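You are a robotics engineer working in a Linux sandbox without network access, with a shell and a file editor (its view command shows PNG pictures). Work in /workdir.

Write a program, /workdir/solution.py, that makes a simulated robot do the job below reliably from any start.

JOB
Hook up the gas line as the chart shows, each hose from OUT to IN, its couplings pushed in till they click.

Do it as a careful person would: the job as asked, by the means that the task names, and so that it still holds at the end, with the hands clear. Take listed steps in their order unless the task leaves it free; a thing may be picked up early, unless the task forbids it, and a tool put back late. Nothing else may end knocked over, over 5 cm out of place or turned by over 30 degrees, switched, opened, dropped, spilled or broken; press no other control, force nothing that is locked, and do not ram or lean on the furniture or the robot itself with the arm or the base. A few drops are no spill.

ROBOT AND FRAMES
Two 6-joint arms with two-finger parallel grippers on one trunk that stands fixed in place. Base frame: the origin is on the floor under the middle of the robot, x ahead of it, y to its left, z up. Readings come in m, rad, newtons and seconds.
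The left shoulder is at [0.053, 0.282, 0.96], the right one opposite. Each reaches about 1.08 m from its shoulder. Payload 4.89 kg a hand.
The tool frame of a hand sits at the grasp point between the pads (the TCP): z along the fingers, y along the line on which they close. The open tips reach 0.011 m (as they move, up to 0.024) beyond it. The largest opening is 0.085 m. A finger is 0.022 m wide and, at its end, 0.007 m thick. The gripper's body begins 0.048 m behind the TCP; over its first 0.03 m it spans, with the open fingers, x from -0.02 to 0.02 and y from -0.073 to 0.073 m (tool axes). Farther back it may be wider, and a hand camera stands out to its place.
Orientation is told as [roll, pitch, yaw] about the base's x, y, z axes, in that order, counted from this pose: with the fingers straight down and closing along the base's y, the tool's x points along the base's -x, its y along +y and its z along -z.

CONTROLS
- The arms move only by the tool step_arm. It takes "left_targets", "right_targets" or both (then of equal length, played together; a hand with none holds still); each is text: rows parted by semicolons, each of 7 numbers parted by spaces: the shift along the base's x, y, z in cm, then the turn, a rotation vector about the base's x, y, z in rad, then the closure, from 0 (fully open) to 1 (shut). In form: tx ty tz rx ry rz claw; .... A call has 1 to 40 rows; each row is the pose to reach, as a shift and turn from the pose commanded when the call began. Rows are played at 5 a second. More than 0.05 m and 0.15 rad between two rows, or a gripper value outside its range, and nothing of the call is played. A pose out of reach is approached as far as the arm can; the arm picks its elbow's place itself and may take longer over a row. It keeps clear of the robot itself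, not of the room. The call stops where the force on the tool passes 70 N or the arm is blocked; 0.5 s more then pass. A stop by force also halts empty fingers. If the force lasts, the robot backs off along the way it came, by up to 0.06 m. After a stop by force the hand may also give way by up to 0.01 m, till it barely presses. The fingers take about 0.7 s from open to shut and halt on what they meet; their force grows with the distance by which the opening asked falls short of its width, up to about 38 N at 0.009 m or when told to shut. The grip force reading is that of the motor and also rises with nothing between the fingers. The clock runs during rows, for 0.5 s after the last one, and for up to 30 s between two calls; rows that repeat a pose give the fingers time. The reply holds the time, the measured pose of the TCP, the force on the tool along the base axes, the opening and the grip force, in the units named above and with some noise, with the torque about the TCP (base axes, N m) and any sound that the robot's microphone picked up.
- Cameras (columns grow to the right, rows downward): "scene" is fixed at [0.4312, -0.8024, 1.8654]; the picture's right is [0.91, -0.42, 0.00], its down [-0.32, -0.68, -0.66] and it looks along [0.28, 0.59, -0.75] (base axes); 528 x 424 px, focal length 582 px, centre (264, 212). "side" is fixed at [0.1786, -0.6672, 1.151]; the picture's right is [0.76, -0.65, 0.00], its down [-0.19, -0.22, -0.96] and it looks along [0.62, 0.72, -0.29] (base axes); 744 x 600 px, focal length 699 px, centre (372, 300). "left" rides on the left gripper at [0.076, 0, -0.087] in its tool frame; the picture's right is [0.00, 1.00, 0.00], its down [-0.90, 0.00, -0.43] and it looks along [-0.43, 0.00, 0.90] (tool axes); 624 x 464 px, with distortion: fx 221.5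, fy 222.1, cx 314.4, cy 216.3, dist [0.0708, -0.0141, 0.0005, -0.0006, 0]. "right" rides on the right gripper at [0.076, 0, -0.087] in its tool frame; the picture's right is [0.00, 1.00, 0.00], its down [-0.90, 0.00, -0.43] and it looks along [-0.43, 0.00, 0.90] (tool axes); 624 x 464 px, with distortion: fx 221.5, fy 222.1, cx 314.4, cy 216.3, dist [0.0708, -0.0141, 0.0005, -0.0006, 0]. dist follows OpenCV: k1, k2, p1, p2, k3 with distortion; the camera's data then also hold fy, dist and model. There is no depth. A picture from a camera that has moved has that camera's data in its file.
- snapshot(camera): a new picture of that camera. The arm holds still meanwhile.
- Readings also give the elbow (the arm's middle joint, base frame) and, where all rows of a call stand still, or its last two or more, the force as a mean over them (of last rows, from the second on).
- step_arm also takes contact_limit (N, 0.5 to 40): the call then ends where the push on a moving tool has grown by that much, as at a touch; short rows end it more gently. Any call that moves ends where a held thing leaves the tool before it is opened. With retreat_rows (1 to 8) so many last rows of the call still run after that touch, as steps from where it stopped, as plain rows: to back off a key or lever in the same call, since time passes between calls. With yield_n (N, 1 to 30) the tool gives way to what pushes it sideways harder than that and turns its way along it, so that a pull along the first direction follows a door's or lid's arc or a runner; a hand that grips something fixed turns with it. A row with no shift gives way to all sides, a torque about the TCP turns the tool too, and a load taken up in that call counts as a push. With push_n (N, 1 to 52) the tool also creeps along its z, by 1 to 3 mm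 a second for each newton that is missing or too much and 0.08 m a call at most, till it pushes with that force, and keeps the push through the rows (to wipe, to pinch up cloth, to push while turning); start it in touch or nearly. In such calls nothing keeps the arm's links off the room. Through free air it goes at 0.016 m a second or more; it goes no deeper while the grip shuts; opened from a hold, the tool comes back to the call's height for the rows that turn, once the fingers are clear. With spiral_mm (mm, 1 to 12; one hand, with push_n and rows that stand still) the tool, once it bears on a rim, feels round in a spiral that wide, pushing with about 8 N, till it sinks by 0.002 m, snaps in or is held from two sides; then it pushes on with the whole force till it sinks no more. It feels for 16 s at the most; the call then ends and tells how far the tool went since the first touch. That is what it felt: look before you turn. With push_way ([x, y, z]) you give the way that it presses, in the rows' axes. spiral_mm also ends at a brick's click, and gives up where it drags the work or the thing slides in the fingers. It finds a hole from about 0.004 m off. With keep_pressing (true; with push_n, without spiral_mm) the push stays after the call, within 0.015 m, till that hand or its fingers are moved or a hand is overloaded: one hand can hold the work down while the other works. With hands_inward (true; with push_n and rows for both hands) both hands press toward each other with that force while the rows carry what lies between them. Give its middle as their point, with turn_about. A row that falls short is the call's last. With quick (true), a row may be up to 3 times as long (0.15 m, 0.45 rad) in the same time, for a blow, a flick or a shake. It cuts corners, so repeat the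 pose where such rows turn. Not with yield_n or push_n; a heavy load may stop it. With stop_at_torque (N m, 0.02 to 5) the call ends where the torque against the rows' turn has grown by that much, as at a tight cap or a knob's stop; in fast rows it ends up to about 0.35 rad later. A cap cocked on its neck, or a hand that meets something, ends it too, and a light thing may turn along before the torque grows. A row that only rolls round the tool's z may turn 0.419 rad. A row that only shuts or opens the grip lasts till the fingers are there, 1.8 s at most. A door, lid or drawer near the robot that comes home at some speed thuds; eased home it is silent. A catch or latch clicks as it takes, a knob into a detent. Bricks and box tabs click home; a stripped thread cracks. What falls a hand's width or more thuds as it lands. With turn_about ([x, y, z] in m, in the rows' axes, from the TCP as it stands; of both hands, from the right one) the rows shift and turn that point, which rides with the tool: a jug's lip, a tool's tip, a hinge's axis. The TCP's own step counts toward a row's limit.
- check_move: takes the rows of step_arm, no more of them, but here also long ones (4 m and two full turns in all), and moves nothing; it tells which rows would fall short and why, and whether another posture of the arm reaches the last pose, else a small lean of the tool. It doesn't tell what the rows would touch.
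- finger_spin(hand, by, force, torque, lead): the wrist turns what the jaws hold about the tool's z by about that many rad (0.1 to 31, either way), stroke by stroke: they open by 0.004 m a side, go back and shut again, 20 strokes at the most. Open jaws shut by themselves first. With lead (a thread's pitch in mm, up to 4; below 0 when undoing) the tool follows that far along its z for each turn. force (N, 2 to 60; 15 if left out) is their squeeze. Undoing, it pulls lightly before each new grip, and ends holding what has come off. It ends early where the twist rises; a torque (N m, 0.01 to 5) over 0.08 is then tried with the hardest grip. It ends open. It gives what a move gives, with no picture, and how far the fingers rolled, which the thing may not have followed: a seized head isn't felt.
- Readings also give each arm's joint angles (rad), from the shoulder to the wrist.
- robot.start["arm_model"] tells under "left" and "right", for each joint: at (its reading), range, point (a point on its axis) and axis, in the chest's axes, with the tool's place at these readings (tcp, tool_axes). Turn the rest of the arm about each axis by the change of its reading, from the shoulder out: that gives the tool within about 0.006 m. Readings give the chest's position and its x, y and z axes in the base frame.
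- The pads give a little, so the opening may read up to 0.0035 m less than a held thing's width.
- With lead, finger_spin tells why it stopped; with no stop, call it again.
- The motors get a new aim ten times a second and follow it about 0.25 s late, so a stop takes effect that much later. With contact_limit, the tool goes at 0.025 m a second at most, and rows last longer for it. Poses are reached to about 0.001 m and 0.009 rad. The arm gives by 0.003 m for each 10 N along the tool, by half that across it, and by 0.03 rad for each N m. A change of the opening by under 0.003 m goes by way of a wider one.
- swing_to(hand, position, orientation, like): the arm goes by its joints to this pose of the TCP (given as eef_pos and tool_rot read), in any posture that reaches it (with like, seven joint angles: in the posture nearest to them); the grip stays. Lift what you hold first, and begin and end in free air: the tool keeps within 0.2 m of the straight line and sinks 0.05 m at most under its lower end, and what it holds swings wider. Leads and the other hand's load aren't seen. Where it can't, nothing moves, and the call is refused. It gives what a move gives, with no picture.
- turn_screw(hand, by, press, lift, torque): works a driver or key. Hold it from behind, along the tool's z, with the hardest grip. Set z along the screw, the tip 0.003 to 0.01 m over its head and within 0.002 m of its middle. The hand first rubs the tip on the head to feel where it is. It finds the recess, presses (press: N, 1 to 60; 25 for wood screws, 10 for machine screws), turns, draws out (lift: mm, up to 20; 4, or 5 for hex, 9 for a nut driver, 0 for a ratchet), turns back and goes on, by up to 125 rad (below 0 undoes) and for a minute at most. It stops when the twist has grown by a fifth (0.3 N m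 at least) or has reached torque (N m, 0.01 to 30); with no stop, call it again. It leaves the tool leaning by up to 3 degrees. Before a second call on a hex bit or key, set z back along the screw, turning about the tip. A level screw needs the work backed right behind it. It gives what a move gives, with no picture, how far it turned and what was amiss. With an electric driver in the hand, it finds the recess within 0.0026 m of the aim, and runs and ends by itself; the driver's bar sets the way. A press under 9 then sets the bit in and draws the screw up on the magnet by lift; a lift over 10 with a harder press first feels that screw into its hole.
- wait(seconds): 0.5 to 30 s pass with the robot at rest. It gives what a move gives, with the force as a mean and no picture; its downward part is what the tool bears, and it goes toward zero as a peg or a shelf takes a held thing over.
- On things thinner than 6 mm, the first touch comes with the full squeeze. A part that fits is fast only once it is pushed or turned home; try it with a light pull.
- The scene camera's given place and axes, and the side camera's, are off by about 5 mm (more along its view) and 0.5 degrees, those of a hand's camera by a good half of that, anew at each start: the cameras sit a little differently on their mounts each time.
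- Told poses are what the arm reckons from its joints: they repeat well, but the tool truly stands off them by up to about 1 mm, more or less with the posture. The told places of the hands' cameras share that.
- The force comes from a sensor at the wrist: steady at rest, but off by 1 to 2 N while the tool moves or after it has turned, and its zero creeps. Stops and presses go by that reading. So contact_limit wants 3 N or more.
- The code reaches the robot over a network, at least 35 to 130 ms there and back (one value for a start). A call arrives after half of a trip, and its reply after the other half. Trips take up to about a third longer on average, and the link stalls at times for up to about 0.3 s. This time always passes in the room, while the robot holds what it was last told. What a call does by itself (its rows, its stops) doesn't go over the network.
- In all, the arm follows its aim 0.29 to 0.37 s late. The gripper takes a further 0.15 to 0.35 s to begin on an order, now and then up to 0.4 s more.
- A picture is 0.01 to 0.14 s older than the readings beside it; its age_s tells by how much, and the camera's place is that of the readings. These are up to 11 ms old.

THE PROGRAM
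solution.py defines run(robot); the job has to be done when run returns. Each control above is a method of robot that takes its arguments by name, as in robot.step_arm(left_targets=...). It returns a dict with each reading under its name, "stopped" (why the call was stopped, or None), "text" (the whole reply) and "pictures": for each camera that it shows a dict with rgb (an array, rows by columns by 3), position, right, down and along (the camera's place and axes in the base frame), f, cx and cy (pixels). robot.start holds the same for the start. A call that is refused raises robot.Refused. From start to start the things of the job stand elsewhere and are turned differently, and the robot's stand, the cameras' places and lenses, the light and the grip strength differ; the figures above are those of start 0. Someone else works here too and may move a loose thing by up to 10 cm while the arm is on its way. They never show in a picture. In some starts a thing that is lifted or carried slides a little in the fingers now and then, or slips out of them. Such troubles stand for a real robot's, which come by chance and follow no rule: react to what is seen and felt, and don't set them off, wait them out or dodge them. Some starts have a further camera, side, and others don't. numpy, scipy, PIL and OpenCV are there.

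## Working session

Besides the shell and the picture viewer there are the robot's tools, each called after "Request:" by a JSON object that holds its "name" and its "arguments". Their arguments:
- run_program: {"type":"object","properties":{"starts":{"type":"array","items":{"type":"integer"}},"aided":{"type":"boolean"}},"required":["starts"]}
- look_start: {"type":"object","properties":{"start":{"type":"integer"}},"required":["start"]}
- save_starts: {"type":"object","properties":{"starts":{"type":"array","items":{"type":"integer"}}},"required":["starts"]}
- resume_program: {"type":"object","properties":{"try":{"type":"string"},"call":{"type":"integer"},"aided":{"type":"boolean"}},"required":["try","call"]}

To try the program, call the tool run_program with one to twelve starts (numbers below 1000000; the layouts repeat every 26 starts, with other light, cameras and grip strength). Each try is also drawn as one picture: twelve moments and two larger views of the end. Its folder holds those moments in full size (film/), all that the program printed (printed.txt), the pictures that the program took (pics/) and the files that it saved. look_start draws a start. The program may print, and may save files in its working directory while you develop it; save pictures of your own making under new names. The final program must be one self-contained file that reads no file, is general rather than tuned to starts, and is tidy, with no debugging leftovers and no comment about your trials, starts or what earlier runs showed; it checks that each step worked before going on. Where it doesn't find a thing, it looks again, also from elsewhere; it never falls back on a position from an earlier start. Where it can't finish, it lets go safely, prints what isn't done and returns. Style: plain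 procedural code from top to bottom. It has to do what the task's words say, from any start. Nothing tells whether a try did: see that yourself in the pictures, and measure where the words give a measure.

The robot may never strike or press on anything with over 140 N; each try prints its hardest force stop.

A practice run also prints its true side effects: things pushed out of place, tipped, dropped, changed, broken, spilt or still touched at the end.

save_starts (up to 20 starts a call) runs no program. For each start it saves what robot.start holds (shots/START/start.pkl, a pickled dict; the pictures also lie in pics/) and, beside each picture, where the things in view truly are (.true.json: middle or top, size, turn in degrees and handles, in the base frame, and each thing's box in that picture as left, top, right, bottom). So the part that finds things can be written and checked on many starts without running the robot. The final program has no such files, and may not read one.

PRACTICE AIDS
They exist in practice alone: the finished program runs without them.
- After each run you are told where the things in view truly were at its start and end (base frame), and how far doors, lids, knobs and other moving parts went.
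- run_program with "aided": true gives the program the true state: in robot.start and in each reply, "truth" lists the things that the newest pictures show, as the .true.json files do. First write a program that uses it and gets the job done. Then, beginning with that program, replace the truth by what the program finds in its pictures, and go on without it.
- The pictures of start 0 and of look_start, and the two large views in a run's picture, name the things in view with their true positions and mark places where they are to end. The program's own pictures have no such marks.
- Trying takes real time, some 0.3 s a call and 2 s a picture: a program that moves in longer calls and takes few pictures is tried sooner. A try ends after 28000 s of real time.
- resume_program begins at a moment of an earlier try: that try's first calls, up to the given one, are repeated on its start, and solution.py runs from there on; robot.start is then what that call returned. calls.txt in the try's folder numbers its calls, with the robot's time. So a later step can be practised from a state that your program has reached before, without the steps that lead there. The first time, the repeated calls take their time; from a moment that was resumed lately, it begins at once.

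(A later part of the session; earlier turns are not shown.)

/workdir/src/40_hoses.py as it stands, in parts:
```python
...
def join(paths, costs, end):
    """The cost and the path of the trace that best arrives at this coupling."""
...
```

View /workdir/runs/029_start5201/film.png

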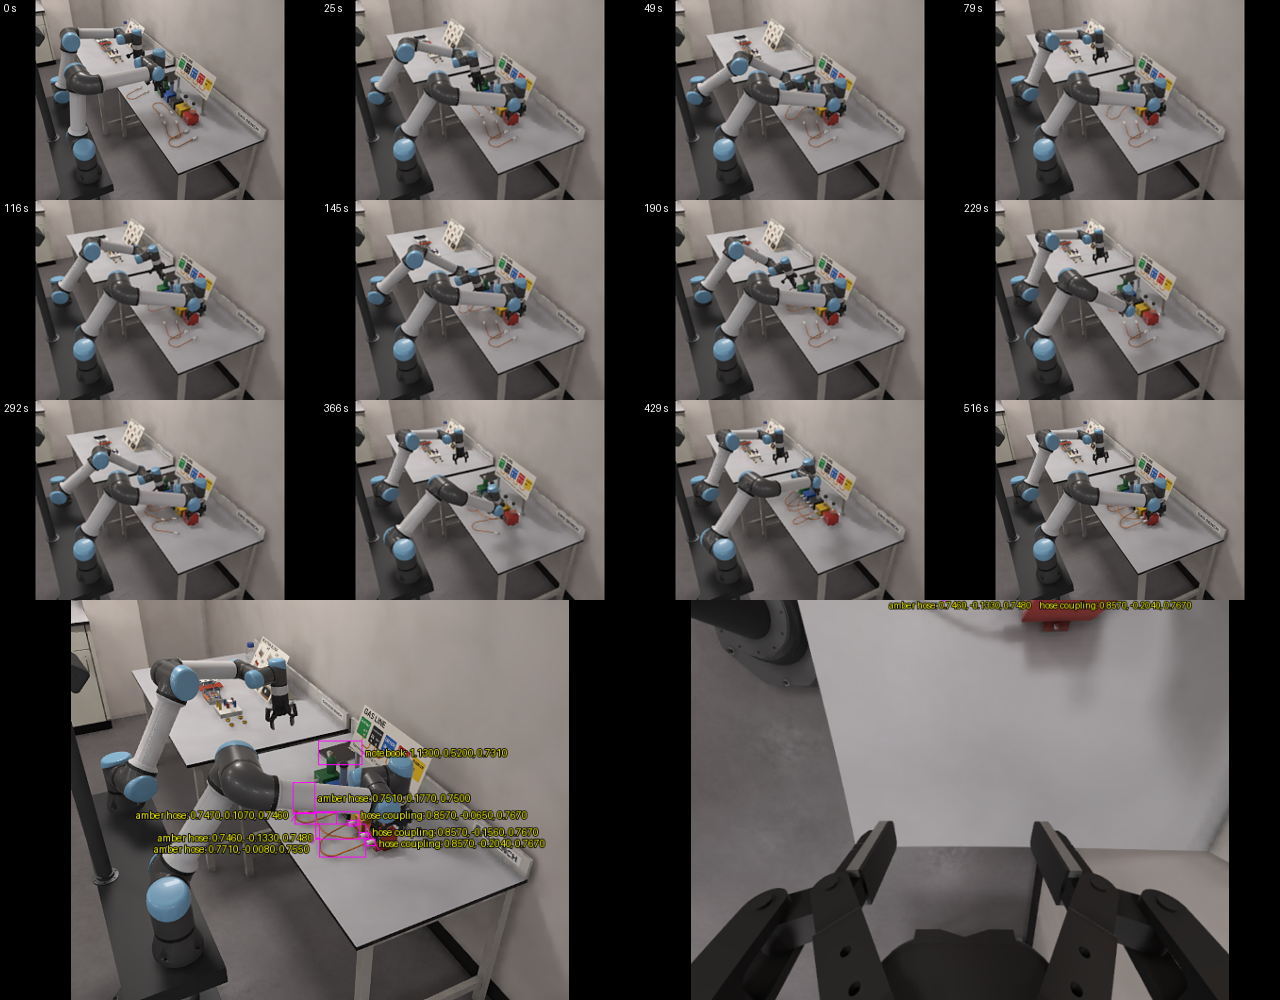

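```bash
cd /workdir && python3 - <<'E'
import glob
from PIL import Image
d='runs/029_start5201/pics/'
L=sorted(glob.glob(d+'*_left.png')); R=sorted(glob.glob(d+'*_right.png'))
ims=[Image.open(f).convert('RGB') for f in (L[1],R[1],L[-2],R[-2])]
W=Image.new('RGB',(1248,928))
for k,im in enumerate(ims): W.paste(im,(624*(k%2),464*(k//2)))
W.save('v/a.png')
E
```

```text
(no output)
```

View /workdir/v/a.png

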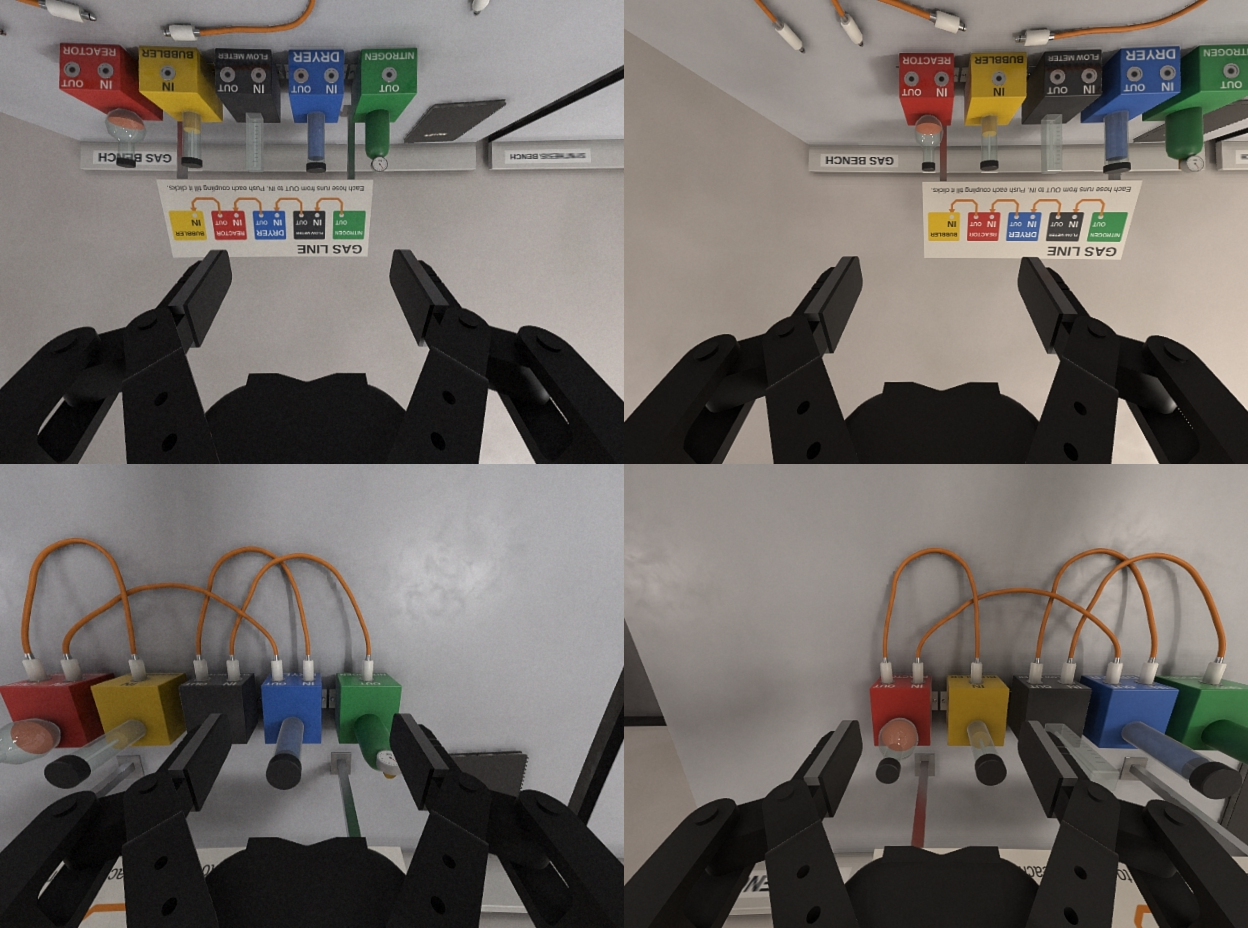

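Request:
{"name": "run_program", "arguments": {"starts": [5212,5213,5214,5215,5216,5217,5218,5219,5220,5221,5222,5223]}}

```text
start 5212: the program ran to its end; ended at 515 s after 263 calls; force stops 0; side effects: none; picture: runs/030_start5212/film.png
truly, at the start (base frame, m): amber hose middle [0.902, 0.388, 0.729]; hose coupling middle [0.978, 0.479, 0.733], turned -56.0 degrees; hose coupling middle [1.032, 0.399, 0.733], turned -56.0 degrees; amber hose middle [0.692, 0.211, 0.729]; hose coupling middle [0.775, 0.117, 0.733], turned -161.0 degrees; hose coupling middle [0.685, 0.086, 0.733], turned -161.0 degrees; amber hose middle [0.71, -0.286, 0.729]; hose coupling middle [0.833, -0.268, 0.733], turned -104.0 degrees; hose coupling middle [0.81, -0.361, 0.733], turned -104.0 degrees; amber hose middle [0.811, -0.13, 0.729]; hose coupling middle [0.727, -0.039, 0.733], turned 21.0 degrees; hose coupling middle [0.817, -0.004, 0.733], turned 21.0 degrees
truly, at the end (base frame, m): amber hose middle [0.751, 0.184, 0.752]; hose coupling middle [0.857, 0.28, 0.767], turned -90.0 degrees; amber hose middle [0.748, 0.106, 0.746]; hose coupling middle [0.857, 0.189, 0.767], turned -90.0 degrees; hose coupling middle [0.857, 0.026, 0.767], turned -90.0 degrees; amber hose middle [0.745, -0.133, 0.748]; hose coupling middle [0.857, -0.065, 0.767], turned -90.0 degrees; hose coupling middle [0.857, -0.204, 0.767], turned -90.0 degrees; amber hose middle [0.771, -0.007, 0.753]; hose coupling middle [0.857, 0.141, 0.767], turned -89.0 degrees; hose coupling middle [0.857, -0.156, 0.767], turned -91.0 degrees; notebook middle [1.13, 0.52, 0.731], turned -86.0 degrees
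The gas line is hooked up as the chart shows.

start 5213: the program ran to its end; ended at 416 s after 206 calls; force stops 0; side effects: none; picture: runs/030_start5213/film.png
truly, at the start (base frame, m): amber hose middle [0.723, 0.495, 0.729]; hose coupling middle [0.847, 0.51, 0.733], turned -106.0 degrees; hose coupling middle [0.821, 0.417, 0.733], turned -106.0 degrees; amber hose middle [0.731, 0.261, 0.729]; hose coupling middle [0.761, 0.14, 0.733], turned 171.0 degrees; hose coupling middle [0.666, 0.155, 0.733], turned 171.0 degrees; amber hose middle [0.76, -0.346, 0.729]; hose coupling middle [0.882, -0.317, 0.733], turned -99.0 degrees; hose coupling middle [0.866, -0.412, 0.733], turned -99.0 degrees; amber hose middle [0.731, -0.161, 0.729]; hose coupling middle [0.66, -0.058, 0.733], turned 12.0 degrees; hose coupling middle [0.754, -0.038, 0.733], turned 12.0 degrees
truly, at the end (base frame, m): amber hose middle [0.751, 0.175, 0.753]; hose coupling middle [0.857, 0.28, 0.767], turned -90.0 degrees; hose coupling middle [0.857, 0.074, 0.767], turned -90.0 degrees; amber hose middle [0.747, 0.107, 0.746]; hose coupling middle [0.857, 0.189, 0.767], turned -90.0 degrees; hose coupling middle [0.857, 0.026, 0.767], turned -90.0 degrees; amber hose middle [0.745, -0.133, 0.748]; hose coupling middle [0.857, -0.065, 0.767], turned -90.0 degrees; hose coupling middle [0.857, -0.204, 0.767], turned -90.0 degrees; amber hose middle [0.771, -0.007, 0.754]; hose coupling middle [0.857, 0.141, 0.767], turned -89.0 degrees; hose coupling middle [0.857, -0.156, 0.767], turned -91.0 degrees; notebook middle [1.13, 0.52, 0.731], turned -86.0 degrees
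The gas line is hooked up as the chart shows.

start 5214: the program ran to its end; ended at 508 s after 236 calls; force stops 0; side effects: none; picture: runs/030_start5214/film.png
truly, at the start (base frame, m): amber hose middle [0.886, 0.379, 0.729]; hose coupling middle [0.969, 0.464, 0.733], turned -61.0 degrees; hose coupling middle [1.016, 0.381, 0.733], turned -61.0 degrees; amber hose middle [0.721, 0.236, 0.729]; hose coupling middle [0.771, 0.122, 0.733], turned -179.0 degrees; hose coupling middle [0.675, 0.12, 0.733], turned -179.0 degrees; amber hose middle [0.909, -0.317, 0.729]; hose coupling middle [1.034, -0.317, 0.733], turned -113.0 degrees; hose coupling middle [0.997, -0.406, 0.733], turned -113.0 degrees; amber hose middle [0.729, -0.082, 0.729]; hose coupling middle [0.671, 0.028, 0.733], turned 5.0 degrees; hose coupling middle [0.767, 0.037, 0.733], turned 5.0 degrees
truly, at the end (base frame, m): amber hose middle [0.752, 0.184, 0.751]; hose coupling middle [0.857, 0.28, 0.767], turned -90.0 degrees; hose coupling middle [0.857, 0.074, 0.767], turned -90.0 degrees; amber hose middle [0.747, 0.107, 0.747]; hose coupling middle [0.857, 0.189, 0.767], turned -90.0 degrees; hose coupling middle [0.857, 0.026, 0.767], turned -90.0 degrees; amber hose middle [0.745, -0.135, 0.748]; hose coupling middle [0.857, -0.204, 0.767], turned -90.0 degrees; amber hose middle [0.771, -0.008, 0.751]; hose coupling middle [0.857, 0.14, 0.767], turned -89.0 degrees; hose coupling middle [0.857, -0.156, 0.767], turned -91.0 degrees; notebook middle [1.13, 0.52, 0.731], turned -86.0 degrees
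The gas line is hooked up as the chart shows.

start 5215: the program ran to its end; ended at 483 s after 243 calls; force stops 0; side effects: none; picture: runs/030_start5215/film.png
truly, at the start (base frame, m): amber hose middle [0.811, 0.417, 0.729]; hose coupling middle [0.905, 0.499, 0.733], turned -71.0 degrees; hose coupling middle [0.936, 0.408, 0.733], turned -71.0 degrees; amber hose middle [0.813, 0.196, 0.729]; hose coupling middle [0.813, 0.069, 0.733], turned 155.0 degrees; hose coupling middle [0.726, 0.109, 0.733], turned 155.0 degrees; amber hose middle [0.917, -0.388, 0.729]; hose coupling middle [1.005, -0.3, 0.733], turned -68.0 degrees; hose coupling middle [1.042, -0.389, 0.733], turned -68.0 degrees; amber hose middle [0.725, -0.127, 0.729]; hose coupling middle [0.689, -0.007, 0.733], turned -6.0 degrees; hose coupling middle [0.784, -0.016, 0.733], turned -6.0 degrees
truly, at the end (base frame, m): amber hose middle [0.751, 0.176, 0.753]; hose coupling middle [0.857, 0.28, 0.767], turned -90.0 degrees; hose coupling middle [0.857, 0.074, 0.767], turned -90.0 degrees; amber hose middle [0.747, 0.104, 0.746]; hose coupling middle [0.857, 0.189, 0.767], turned -90.0 degrees; hose coupling middle [0.857, 0.026, 0.767], turned -90.0 degrees; amber hose middle [0.745, -0.135, 0.747]; hose coupling middle [0.857, -0.065, 0.767], turned -90.0 degrees; hose coupling middle [0.857, -0.204, 0.766], turned -90.0 degrees; amber hose middle [0.771, -0.007, 0.753]; hose coupling middle [0.857, 0.141, 0.767], turned -90.0 degrees; hose coupling middle [0.857, -0.156, 0.767], turned -90.0 degrees; notebook middle [1.13, 0.52, 0.731], turned -86.0 degrees
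The gas line is hooked up as the chart shows.

start 5216: the program ran to its end; ended at 462 s after 229 calls; force stops 0; side effects: none; picture: runs/030_start5216/film.png
truly, at the start (base frame, m): amber hose middle [0.665, 0.433, 0.729]; hose coupling middle [0.79, 0.427, 0.733], turned -116.0 degrees; hose coupling middle [0.749, 0.34, 0.733], turned -116.0 degrees; amber hose middle [0.801, 0.272, 0.729]; hose coupling middle [0.788, 0.143, 0.733], turned 155.0 degrees; hose coupling middle [0.708, 0.198, 0.733], turned 153.0 degrees; amber hose middle [0.818, -0.364, 0.729]; hose coupling middle [0.928, -0.305, 0.733], turned -84.0 degrees; hose coupling middle [0.938, -0.4, 0.733], turned -84.0 degrees; amber hose middle [0.783, -0.182, 0.729]; hose coupling middle [0.736, -0.066, 0.733], turned -1.0 degrees; hose coupling middle [0.832, -0.067, 0.733], turned -1.0 degrees
truly, at the end (base frame, m): amber hose middle [0.751, 0.177, 0.751]; hose coupling middle [0.857, 0.28, 0.767], turned -90.0 degrees; hose coupling middle [0.857, 0.074, 0.767], turned -90.0 degrees; amber hose middle [0.747, 0.107, 0.746]; hose coupling middle [0.857, 0.189, 0.767], turned -90.0 degrees; hose coupling middle [0.857, 0.026, 0.767], turned -90.0 degrees; amber hose middle [0.745, -0.131, 0.747]; hose coupling middle [0.857, -0.065, 0.767], turned -90.0 degrees; hose coupling middle [0.857, -0.204, 0.767], turned -90.0 degrees; amber hose middle [0.771, -0.007, 0.755]; hose coupling middle [0.857, 0.141, 0.767], turned -90.0 degrees; hose coupling middle [0.857, -0.156, 0.767], turned -90.0 degrees; notebook middle [1.13, 0.52, 0.731], turned -86.0 degrees
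The gas line is hooked up as the chart shows.

start 5217: the program ran to its end; ended at 467 s after 229 calls; force stops 0; side effects: none; picture: runs/030_start5217/film.png
truly, at the start (base frame, m): amber hose middle [0.694, 0.393, 0.729]; hose coupling middle [0.814, 0.426, 0.733], turned -97.0 degrees; hose coupling middle [0.802, 0.331, 0.733], turned -97.0 degrees; amber hose middle [0.705, 0.213, 0.729]; hose coupling middle [0.772, 0.107, 0.733], turned -171.0 degrees; hose coupling middle [0.677, 0.092, 0.733], turned -171.0 degrees; amber hose middle [0.913, -0.329, 0.729]; hose coupling middle [1.011, -0.252, 0.733], turned -75.0 degrees; hose coupling middle [1.036, -0.345, 0.733], turned -75.0 degrees; amber hose middle [0.792, -0.194, 0.729]; hose coupling middle [0.734, -0.083, 0.733], turned 5.0 degrees; hose coupling middle [0.83, -0.074, 0.733], turned 5.0 degrees
truly, at the end (base frame, m): amber hose middle [0.751, 0.177, 0.75]; hose coupling middle [0.857, 0.28, 0.767], turned -90.0 degrees; hose coupling middle [0.857, 0.074, 0.767], turned -90.0 degrees; amber hose middle [0.747, 0.107, 0.746]; hose coupling middle [0.857, 0.189, 0.767], turned -90.0 degrees; hose coupling middle [0.857, 0.026, 0.767], turned -90.0 degrees; amber hose middle [0.745, -0.134, 0.747]; hose coupling middle [0.857, -0.065, 0.767], turned -90.0 degrees; hose coupling middle [0.857, -0.204, 0.766], turned -91.0 degrees; amber hose middle [0.771, -0.007, 0.755]; hose coupling middle [0.857, 0.141, 0.767], turned -89.0 degrees; hose coupling middle [0.857, -0.156, 0.767], turned -91.0 degrees; notebook middle [1.13, 0.52, 0.731], turned -86.0 degrees
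The gas line is hooked up as the chart shows.

start 5218: the program ran to its end; ended at 536 s after 265 calls; force stops 0; side effects: none; picture: runs/030_start5218/film.png
truly, at the start (base frame, m): amber hose middle [0.819, 0.352, 0.732]; hose coupling middle [0.907, 0.44, 0.733], turned -66.0 degrees; hose coupling middle [0.945, 0.353, 0.733], turned -70.0 degrees; amber hose middle [0.809, 0.264, 0.729]; hose coupling middle [0.838, 0.143, 0.733], turned 171.0 degrees; hose coupling middle [0.743, 0.158, 0.733], turned 172.0 degrees; amber hose middle [0.766, -0.348, 0.729]; hose coupling middle [0.89, -0.325, 0.733], turned -102.0 degrees; hose coupling middle [0.869, -0.419, 0.733], turned -102.0 degrees; amber hose middle [0.776, -0.089, 0.729]; hose coupling middle [0.69, 0.002, 0.733], turned 21.0 degrees; hose coupling middle [0.78, 0.036, 0.733], turned 21.0 degrees
truly, at the end (base frame, m): amber hose middle [0.751, 0.126, 0.751]; hose coupling middle [0.857, 0.23, 0.767], turned -90.0 degrees; hose coupling middle [0.857, 0.024, 0.767], turned -90.0 degrees; amber hose middle [0.747, 0.057, 0.747]; hose coupling middle [0.857, 0.139, 0.767], turned -90.0 degrees; hose coupling middle [0.857, -0.024, 0.767], turned -90.0 degrees; amber hose middle [0.745, -0.185, 0.748]; hose coupling middle [0.857, -0.115, 0.768], turned -90.0 degrees; hose coupling middle [0.857, -0.254, 0.767], turned -90.0 degrees; amber hose middle [0.772, -0.057, 0.75]; hose coupling middle [0.857, 0.091, 0.767], turned -89.0 degrees; hose coupling middle [0.857, -0.206, 0.767], turned -90.0 degrees; notebook middle [1.13, 0.47, 0.731], turned -86.0 degrees
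The gas line is hooked up as the chart shows.

start 5219: the program ran to its end; ended at 428 s after 203 calls; force stops 0; side effects: none; picture: runs/030_start5219/film.png
truly, at the start (base frame, m): amber hose middle [0.749, 0.5, 0.729]; hose coupling middle [0.873, 0.516, 0.733], turned -105.0 degrees; hose coupling middle [0.848, 0.423, 0.733], turned -105.0 degrees; amber hose middle [0.783, 0.269, 0.729]; hose coupling middle [0.782, 0.144, 0.733], turned 157.0 degrees; hose coupling middle [0.694, 0.181, 0.733], turned 157.0 degrees; amber hose middle [0.684, -0.281, 0.729]; hose coupling middle [0.809, -0.287, 0.733], turned -115.0 degrees; hose coupling middle [0.768, -0.373, 0.733], turned -115.0 degrees; amber hose middle [0.715, -0.028, 0.729]; hose coupling middle [0.7, 0.096, 0.733], turned -16.0 degrees; hose coupling middle [0.792, 0.07, 0.733], turned -16.0 degrees
truly, at the end (base frame, m): amber hose middle [0.751, 0.177, 0.751]; hose coupling middle [0.857, 0.28, 0.768], turned -90.0 degrees; hose coupling middle [0.857, 0.074, 0.767], turned -90.0 degrees; amber hose middle [0.747, 0.107, 0.747]; hose coupling middle [0.857, 0.189, 0.767], turned -90.0 degrees; hose coupling middle [0.857, 0.026, 0.767], turned -90.0 degrees; amber hose middle [0.745, -0.134, 0.748]; hose coupling middle [0.857, -0.065, 0.767], turned -90.0 degrees; hose coupling middle [0.857, -0.204, 0.767], turned -90.0 degrees; amber hose middle [0.772, -0.007, 0.751]; hose coupling middle [0.857, 0.141, 0.767], turned -90.0 degrees; hose coupling middle [0.857, -0.156, 0.767], turned -90.0 degrees; notebook middle [1.13, 0.52, 0.731], turned -86.0 degrees
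The gas line is hooked up as the chart shows.

start 5220: the program ran to its end; ended at 477 s after 248 calls; force stops 0; side effects: none; picture: runs/030_start5220/film.png
truly, at the start (base frame, m): amber hose middle [0.804, 0.539, 0.729]; hose coupling middle [0.926, 0.514, 0.733], turned -124.0 degrees; hose coupling middle [0.873, 0.434, 0.733], turned -124.0 degrees; amber hose middle [0.677, 0.236, 0.729]; hose coupling middle [0.766, 0.147, 0.733], turned -158.0 degrees; hose coupling middle [0.677, 0.111, 0.733], turned -158.0 degrees; amber hose middle [0.888, -0.331, 0.729]; hose coupling middle [1.008, -0.297, 0.733], turned -97.0 degrees; hose coupling middle [0.996, -0.393, 0.733], turned -97.0 degrees; amber hose middle [0.785, -0.132, 0.729]; hose coupling middle [0.694, -0.046, 0.733], turned 24.0 degrees; hose coupling middle [0.782, -0.007, 0.733], turned 24.0 degrees
truly, at the end (base frame, m): amber hose middle [0.751, 0.177, 0.75]; hose coupling middle [0.857, 0.28, 0.767], turned -90.0 degrees; hose coupling middle [0.857, 0.074, 0.767], turned -90.0 degrees; amber hose middle [0.747, 0.108, 0.746]; hose coupling middle [0.857, 0.189, 0.767], turned -90.0 degrees; hose coupling middle [0.857, 0.026, 0.767], turned -90.0 degrees; amber hose middle [0.745, -0.135, 0.748]; hose coupling middle [0.857, -0.065, 0.767], turned -90.0 degrees; hose coupling middle [0.857, -0.204, 0.767], turned -90.0 degrees; amber hose middle [0.771, -0.007, 0.755]; hose coupling middle [0.857, 0.141, 0.767], turned -90.0 degrees; hose coupling middle [0.857, -0.156, 0.767], turned -90.0 degrees; notebook middle [1.13, 0.52, 0.731], turned -86.0 degrees
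The gas line is hooked up as the chart shows.

start 5221: the program ran to its end; ended at 463 s after 219 calls; force stops 0; side effects: none; picture: runs/030_start5221/film.png
truly, at the start (base frame, m): amber hose middle [0.674, 0.291, 0.729]; hose coupling middle [0.74, 0.398, 0.733], turned -54.0 degrees; hose coupling middle [0.796, 0.32, 0.733], turned -54.0 degrees; amber hose middle [0.753, 0.252, 0.735]; hose coupling middle [0.806, 0.134, 0.733], turned 175.0 degrees; hose coupling middle [0.711, 0.142, 0.733], turned 175.0 degrees; amber hose middle [0.863, -0.408, 0.729]; hose coupling middle [0.973, -0.349, 0.733], turned -85.0 degrees; hose coupling middle [0.982, -0.445, 0.733], turned -85.0 degrees; amber hose middle [0.636, -0.063, 0.729]; hose coupling middle [0.647, 0.062, 0.733], turned -28.0 degrees; hose coupling middle [0.732, 0.017, 0.733], turned -28.0 degrees
truly, at the end (base frame, m): amber hose middle [0.751, 0.126, 0.749]; hose coupling middle [0.857, 0.23, 0.767], turned -90.0 degrees; hose coupling middle [0.857, 0.024, 0.767], turned -90.0 degrees; amber hose middle [0.748, 0.047, 0.746]; hose coupling middle [0.857, 0.139, 0.767], turned -90.0 degrees; hose coupling middle [0.857, -0.024, 0.767], turned -90.0 degrees; amber hose middle [0.745, -0.184, 0.747]; hose coupling middle [0.857, -0.115, 0.767], turned -90.0 degrees; hose coupling middle [0.857, -0.254, 0.767], turned -90.0 degrees; amber hose middle [0.772, -0.057, 0.749]; hose coupling middle [0.857, 0.091, 0.767], turned -89.0 degrees; hose coupling middle [0.857, -0.206, 0.767], turned -91.0 degrees; notebook middle [1.13, 0.47, 0.731], turned -86.0 degrees
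The gas line is hooked up as the chart shows.

start 5222: the program ran to its end; ended at 487 s after 230 calls; force stops 0; side effects: none; picture: runs/030_start5222/film.png
truly, at the start (base frame, m): amber hose middle [0.747, 0.448, 0.729]; hose coupling middle [0.868, 0.482, 0.733], turned -97.0 degrees; hose coupling middle [0.856, 0.387, 0.733], turned -97.0 degrees; amber hose middle [0.718, 0.213, 0.729]; hose coupling middle [0.814, 0.132, 0.733], turned -153.0 degrees; hose coupling middle [0.729, 0.088, 0.733], turned -153.0 degrees; amber hose middle [0.7, -0.309, 0.729]; hose coupling middle [0.809, -0.288, 0.733], turned -104.0 degrees; hose coupling middle [0.819, -0.325, 0.733], turned -78.0 degrees; amber hose middle [0.773, -0.156, 0.729]; hose coupling middle [0.674, -0.08, 0.733], turned 30.0 degrees; hose coupling middle [0.757, -0.033, 0.733], turned 30.0 degrees
truly, at the end (base frame, m): amber hose middle [0.751, 0.175, 0.752]; hose coupling middle [0.857, 0.28, 0.767], turned -90.0 degrees; hose coupling middle [0.857, 0.074, 0.767], turned -90.0 degrees; amber hose middle [0.747, 0.108, 0.746]; hose coupling middle [0.857, 0.189, 0.767], turned -90.0 degrees; hose coupling middle [0.857, 0.026, 0.767], turned -90.0 degrees; amber hose middle [0.745, -0.133, 0.748]; hose coupling middle [0.857, -0.065, 0.767], turned -90.0 degrees; hose coupling middle [0.857, -0.204, 0.767], turned -90.0 degrees; amber hose middle [0.771, -0.007, 0.753]; hose coupling middle [0.857, 0.141, 0.767], turned -89.0 degrees; hose coupling middle [0.857, -0.156, 0.767], turned -91.0 degrees; notebook middle [1.13, 0.52, 0.731], turned -86.0 degrees
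The gas line is hooked up as the chart shows.

start 5223: the program ran to its end; ended at 437 s after 199 calls; force stops 0; side effects: none; picture: runs/030_start5223/film.png
truly, at the start (base frame, m): amber hose middle [0.674, 0.355, 0.729]; hose coupling middle [0.794, 0.39, 0.733], turned -96.0 degrees; hose coupling middle [0.783, 0.294, 0.733], turned -96.0 degrees; amber hose middle [0.749, 0.165, 0.729]; hose coupling middle [0.803, 0.052, 0.733], turned -177.0 degrees; hose coupling middle [0.707, 0.047, 0.733], turned -177.0 degrees; amber hose middle [0.69, -0.361, 0.729]; hose coupling middle [0.795, -0.293, 0.733], turned -80.0 degrees; hose coupling middle [0.812, -0.387, 0.733], turned -80.0 degrees; amber hose middle [0.781, -0.23, 0.729]; hose coupling middle [0.727, -0.154, 0.733], turned 33.0 degrees; hose coupling middle [0.807, -0.101, 0.733], turned 33.0 degrees
truly, at the end (base frame, m): amber hose middle [0.751, 0.125, 0.752]; hose coupling middle [0.857, 0.23, 0.767], turned -89.0 degrees; hose coupling middle [0.857, 0.024, 0.767], turned -90.0 degrees; amber hose middle [0.748, 0.057, 0.745]; hose coupling middle [0.857, 0.139, 0.767], turned -90.0 degrees; hose coupling middle [0.857, -0.024, 0.767], turned -90.0 degrees; amber hose middle [0.745, -0.182, 0.748]; hose coupling middle [0.857, -0.115, 0.767], turned -90.0 degrees; hose coupling middle [0.857, -0.254, 0.767], turned -90.0 degrees; amber hose middle [0.775, -0.052, 0.754]; hose coupling middle [0.857, 0.09, 0.767], turned -88.0 degrees; hose coupling middle [0.857, -0.206, 0.767], turned -91.0 degrees; notebook middle [1.13, 0.47, 0.731], turned -86.0 degrees
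The gas line is hooked up as the chart shows.
```

```bash
cd /workdir && python3 - <<'E'
import glob,json,numpy as np,os
from PIL import Image
W=Image.new('RGB',(1248,2*330))
for r,n in enumerate((5212,5214)):
    d='runs/030_start%d/pics/'%n
    for c,h in enumerate(('left','right')):
        W.paste(Image.open(sorted(glob.glob(d+'*_%s.png'%h))[-2]).convert('RGB').crop((0,0,624,330)),(624*c,330*r))
W.save('v/a.png')
for d in sorted(glob.glob('runs/029_*')+glob.glob('runs/030_*')):
    s=''
    for f in sorted(glob.glob(d+'/pics/*_left.json')+glob.glob(d+'/pics/*_right.json'))[10:]:
        J=json.load(open(f)); z=J['position'][2]-0.725
        g=np.asarray(Image.open(f[:-4]+'png').convert('L'),float)
        shut=np.median(g[300:330,265:290])<0.45*np.median(g[:200]) 
        s+='S' if z>0.29 else 'c' if z>0.17 else 'g'
    rounds=[x for x in s.split('S') if x]
    print(os.path.basename(d),' '.join(rounds))
E
```

```text
029_start5200 ggg gggg gggg gggg gggg gggg gggg gggg gggg
029_start5201 gggg ggg gggg gggg g gggg c gggg gggg c ggg
029_start5202 gggg gggg gggg gggg gggg gggg gggg gggg
029_start5203 gggg gggg gggg gggg c g gggg gggg gggg ggg
029_start5204 gggg gggg gggg gggg gggg gggg gggg gggg
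029_start5205 ggg gggg gggg c ggg ggg ggg ggg gggg
029_start5206 gggg gggg gggg gggg gggg gggg gggg gggg
029_start5207 gggg gggg gggg gggg g ggg gggg gggg ggg gggg
029_start5208 gggg gggg ggg ggg gggg ggg c gggg gggg
029_start5209 gggg gggg gg gggg gggg ggg gggg c gggg ggg gggg
029_start5210 ggg gggg gggg gggg gggg gggg gggg gggg gggg
029_start5211 ggg gggg gggg gggg g ggg ggg gggg ggg
030_start5212 gggg gggg c gggg gggg ggg gggg c gggg c gggg
030_start5213 gggg gggg gggg ggg gggg gggg gggg gggg
030_start5214 gggg ggg gggg gggg gggg gggg c gggg gggggg
030_start5215 gggg gggg gggg gggg gg gggg gggg c gggg gggg
030_start5216 gggg gggg gggg ggg g gggg gggg ggg gggg
030_start5217 gggg gggg gggg gggg g ggg gggg ggg gggg
030_start5218 ggg gggg gggg gggg gggg gggg gggg c gggg gggg
030_start5219 ggg gggg gggg gggg gggg gggg gggg ggg
030_start5220 gggg gggg gggg gggg c gggg gggg gg gggg gggg
030_start5221 gggg gg gggg gggg ggg gggg gggg gggg ggg
030_start5222 gggg gggg gggg gggg ggg gggg gggg gggg gggg
030_start5223 gggg gggg ggg ggg ggg ggg gggg gggg
```

View /workdir/v/a.png

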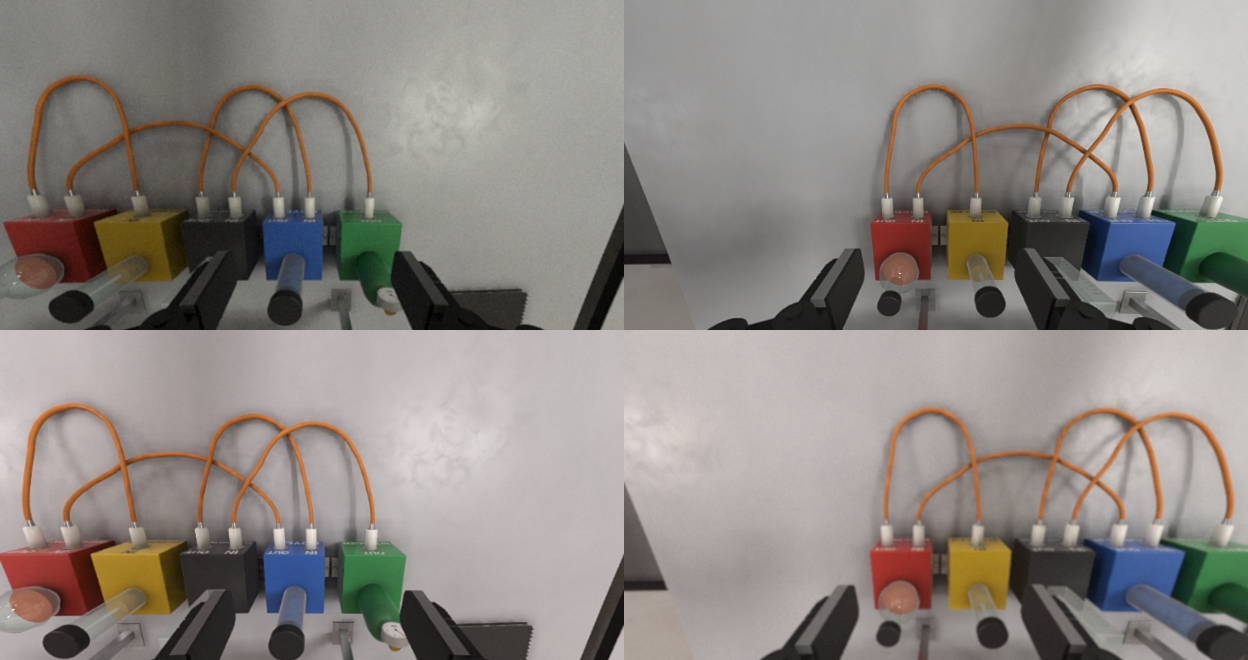

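```bash
cd /workdir && python3 - <<'E'
import glob,json,os
for d in ['runs/029_start5209','runs/030_start5215','runs/030_start5220','runs/030_start5221','runs/028_start319','runs/028_start343']:
    C=[l.split() for l in open(d+'/calls.txt')]
    P=sorted(glob.glob(d+'/pics/*_left.json')+glob.glob(d+'/pics/*_right.json'))[2:]
    Z=iter(json.load(open(f))['position'][2]-0.725 for f in P)
    s=''.join(('S' if next(Z)>0.29 else 'g') if c[3]=='snapshot' else '.' if c[3]=='step_arm' else '' for c in C)
    print(os.path.basename(d),[x for x in s.split('S') if x.count('g') in (2,3)])
E
md5sum solution.py runs/030_start5223/solution.py runs/029_start5200/solution.py; grep -n "#" solution.py | grep -iv "^[0-9]*:# ---" | grep -i "start [0-9]\|run \|try\|trial\|debug\|todo"; tail -22 solution.py
```

```text
029_start5209 ['.g...g....', '.g...g...g......', '.g...g..g.....']
030_start5215 ['.g...g....']
030_start5220 ['.g...g....']
030_start5221 ['.g...g....', '.g...g..g......', '.g...g..g......']
028_start319 ['.g...g....']
028_start343 ['..g...g...g........']
2c4a8829e3c5aaf19449cb298db3aef6  solution.py
2c4a8829e3c5aaf19449cb298db3aef6  runs/030_start5223/solution.py
2c4a8829e3c5aaf19449cb298db3aef6  runs/029_start5200/solution.py
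            return
        if plan:
            carry_out(rig, plan)


def run(robot):
    rig = {"robot": robot, "reading": robot.start, "heard": [],
           "links": [], "latched": set(), "pressed": set(), "setbacks": [], "idle": 0,
           "origin": np.zeros(3), "axes": np.eye(3), "mounts": {hand: np.zeros(6) for hand in HANDS}}
    try:
        if study_rig(rig):
            hook_up(rig)
    except robot.Refused as refusal:
        print("A move was refused:", refusal)
        for hand in HANDS:
            withdraw(rig, hand, GAPS[SLEEVE_RADIUS])
    if not rig["links"]:
        print("Not done: the ports or the chart could not be made out, so no hose is plugged in.")
    elif not unfinished(rig):
        print("The gas line is hooked up as the chart shows.")
    for out_port, in_port in unfinished(rig):
        print(f"Not done: the hose from port {out_port + 1} (OUT) to port {in_port + 1} (IN), counted from the left.")
```

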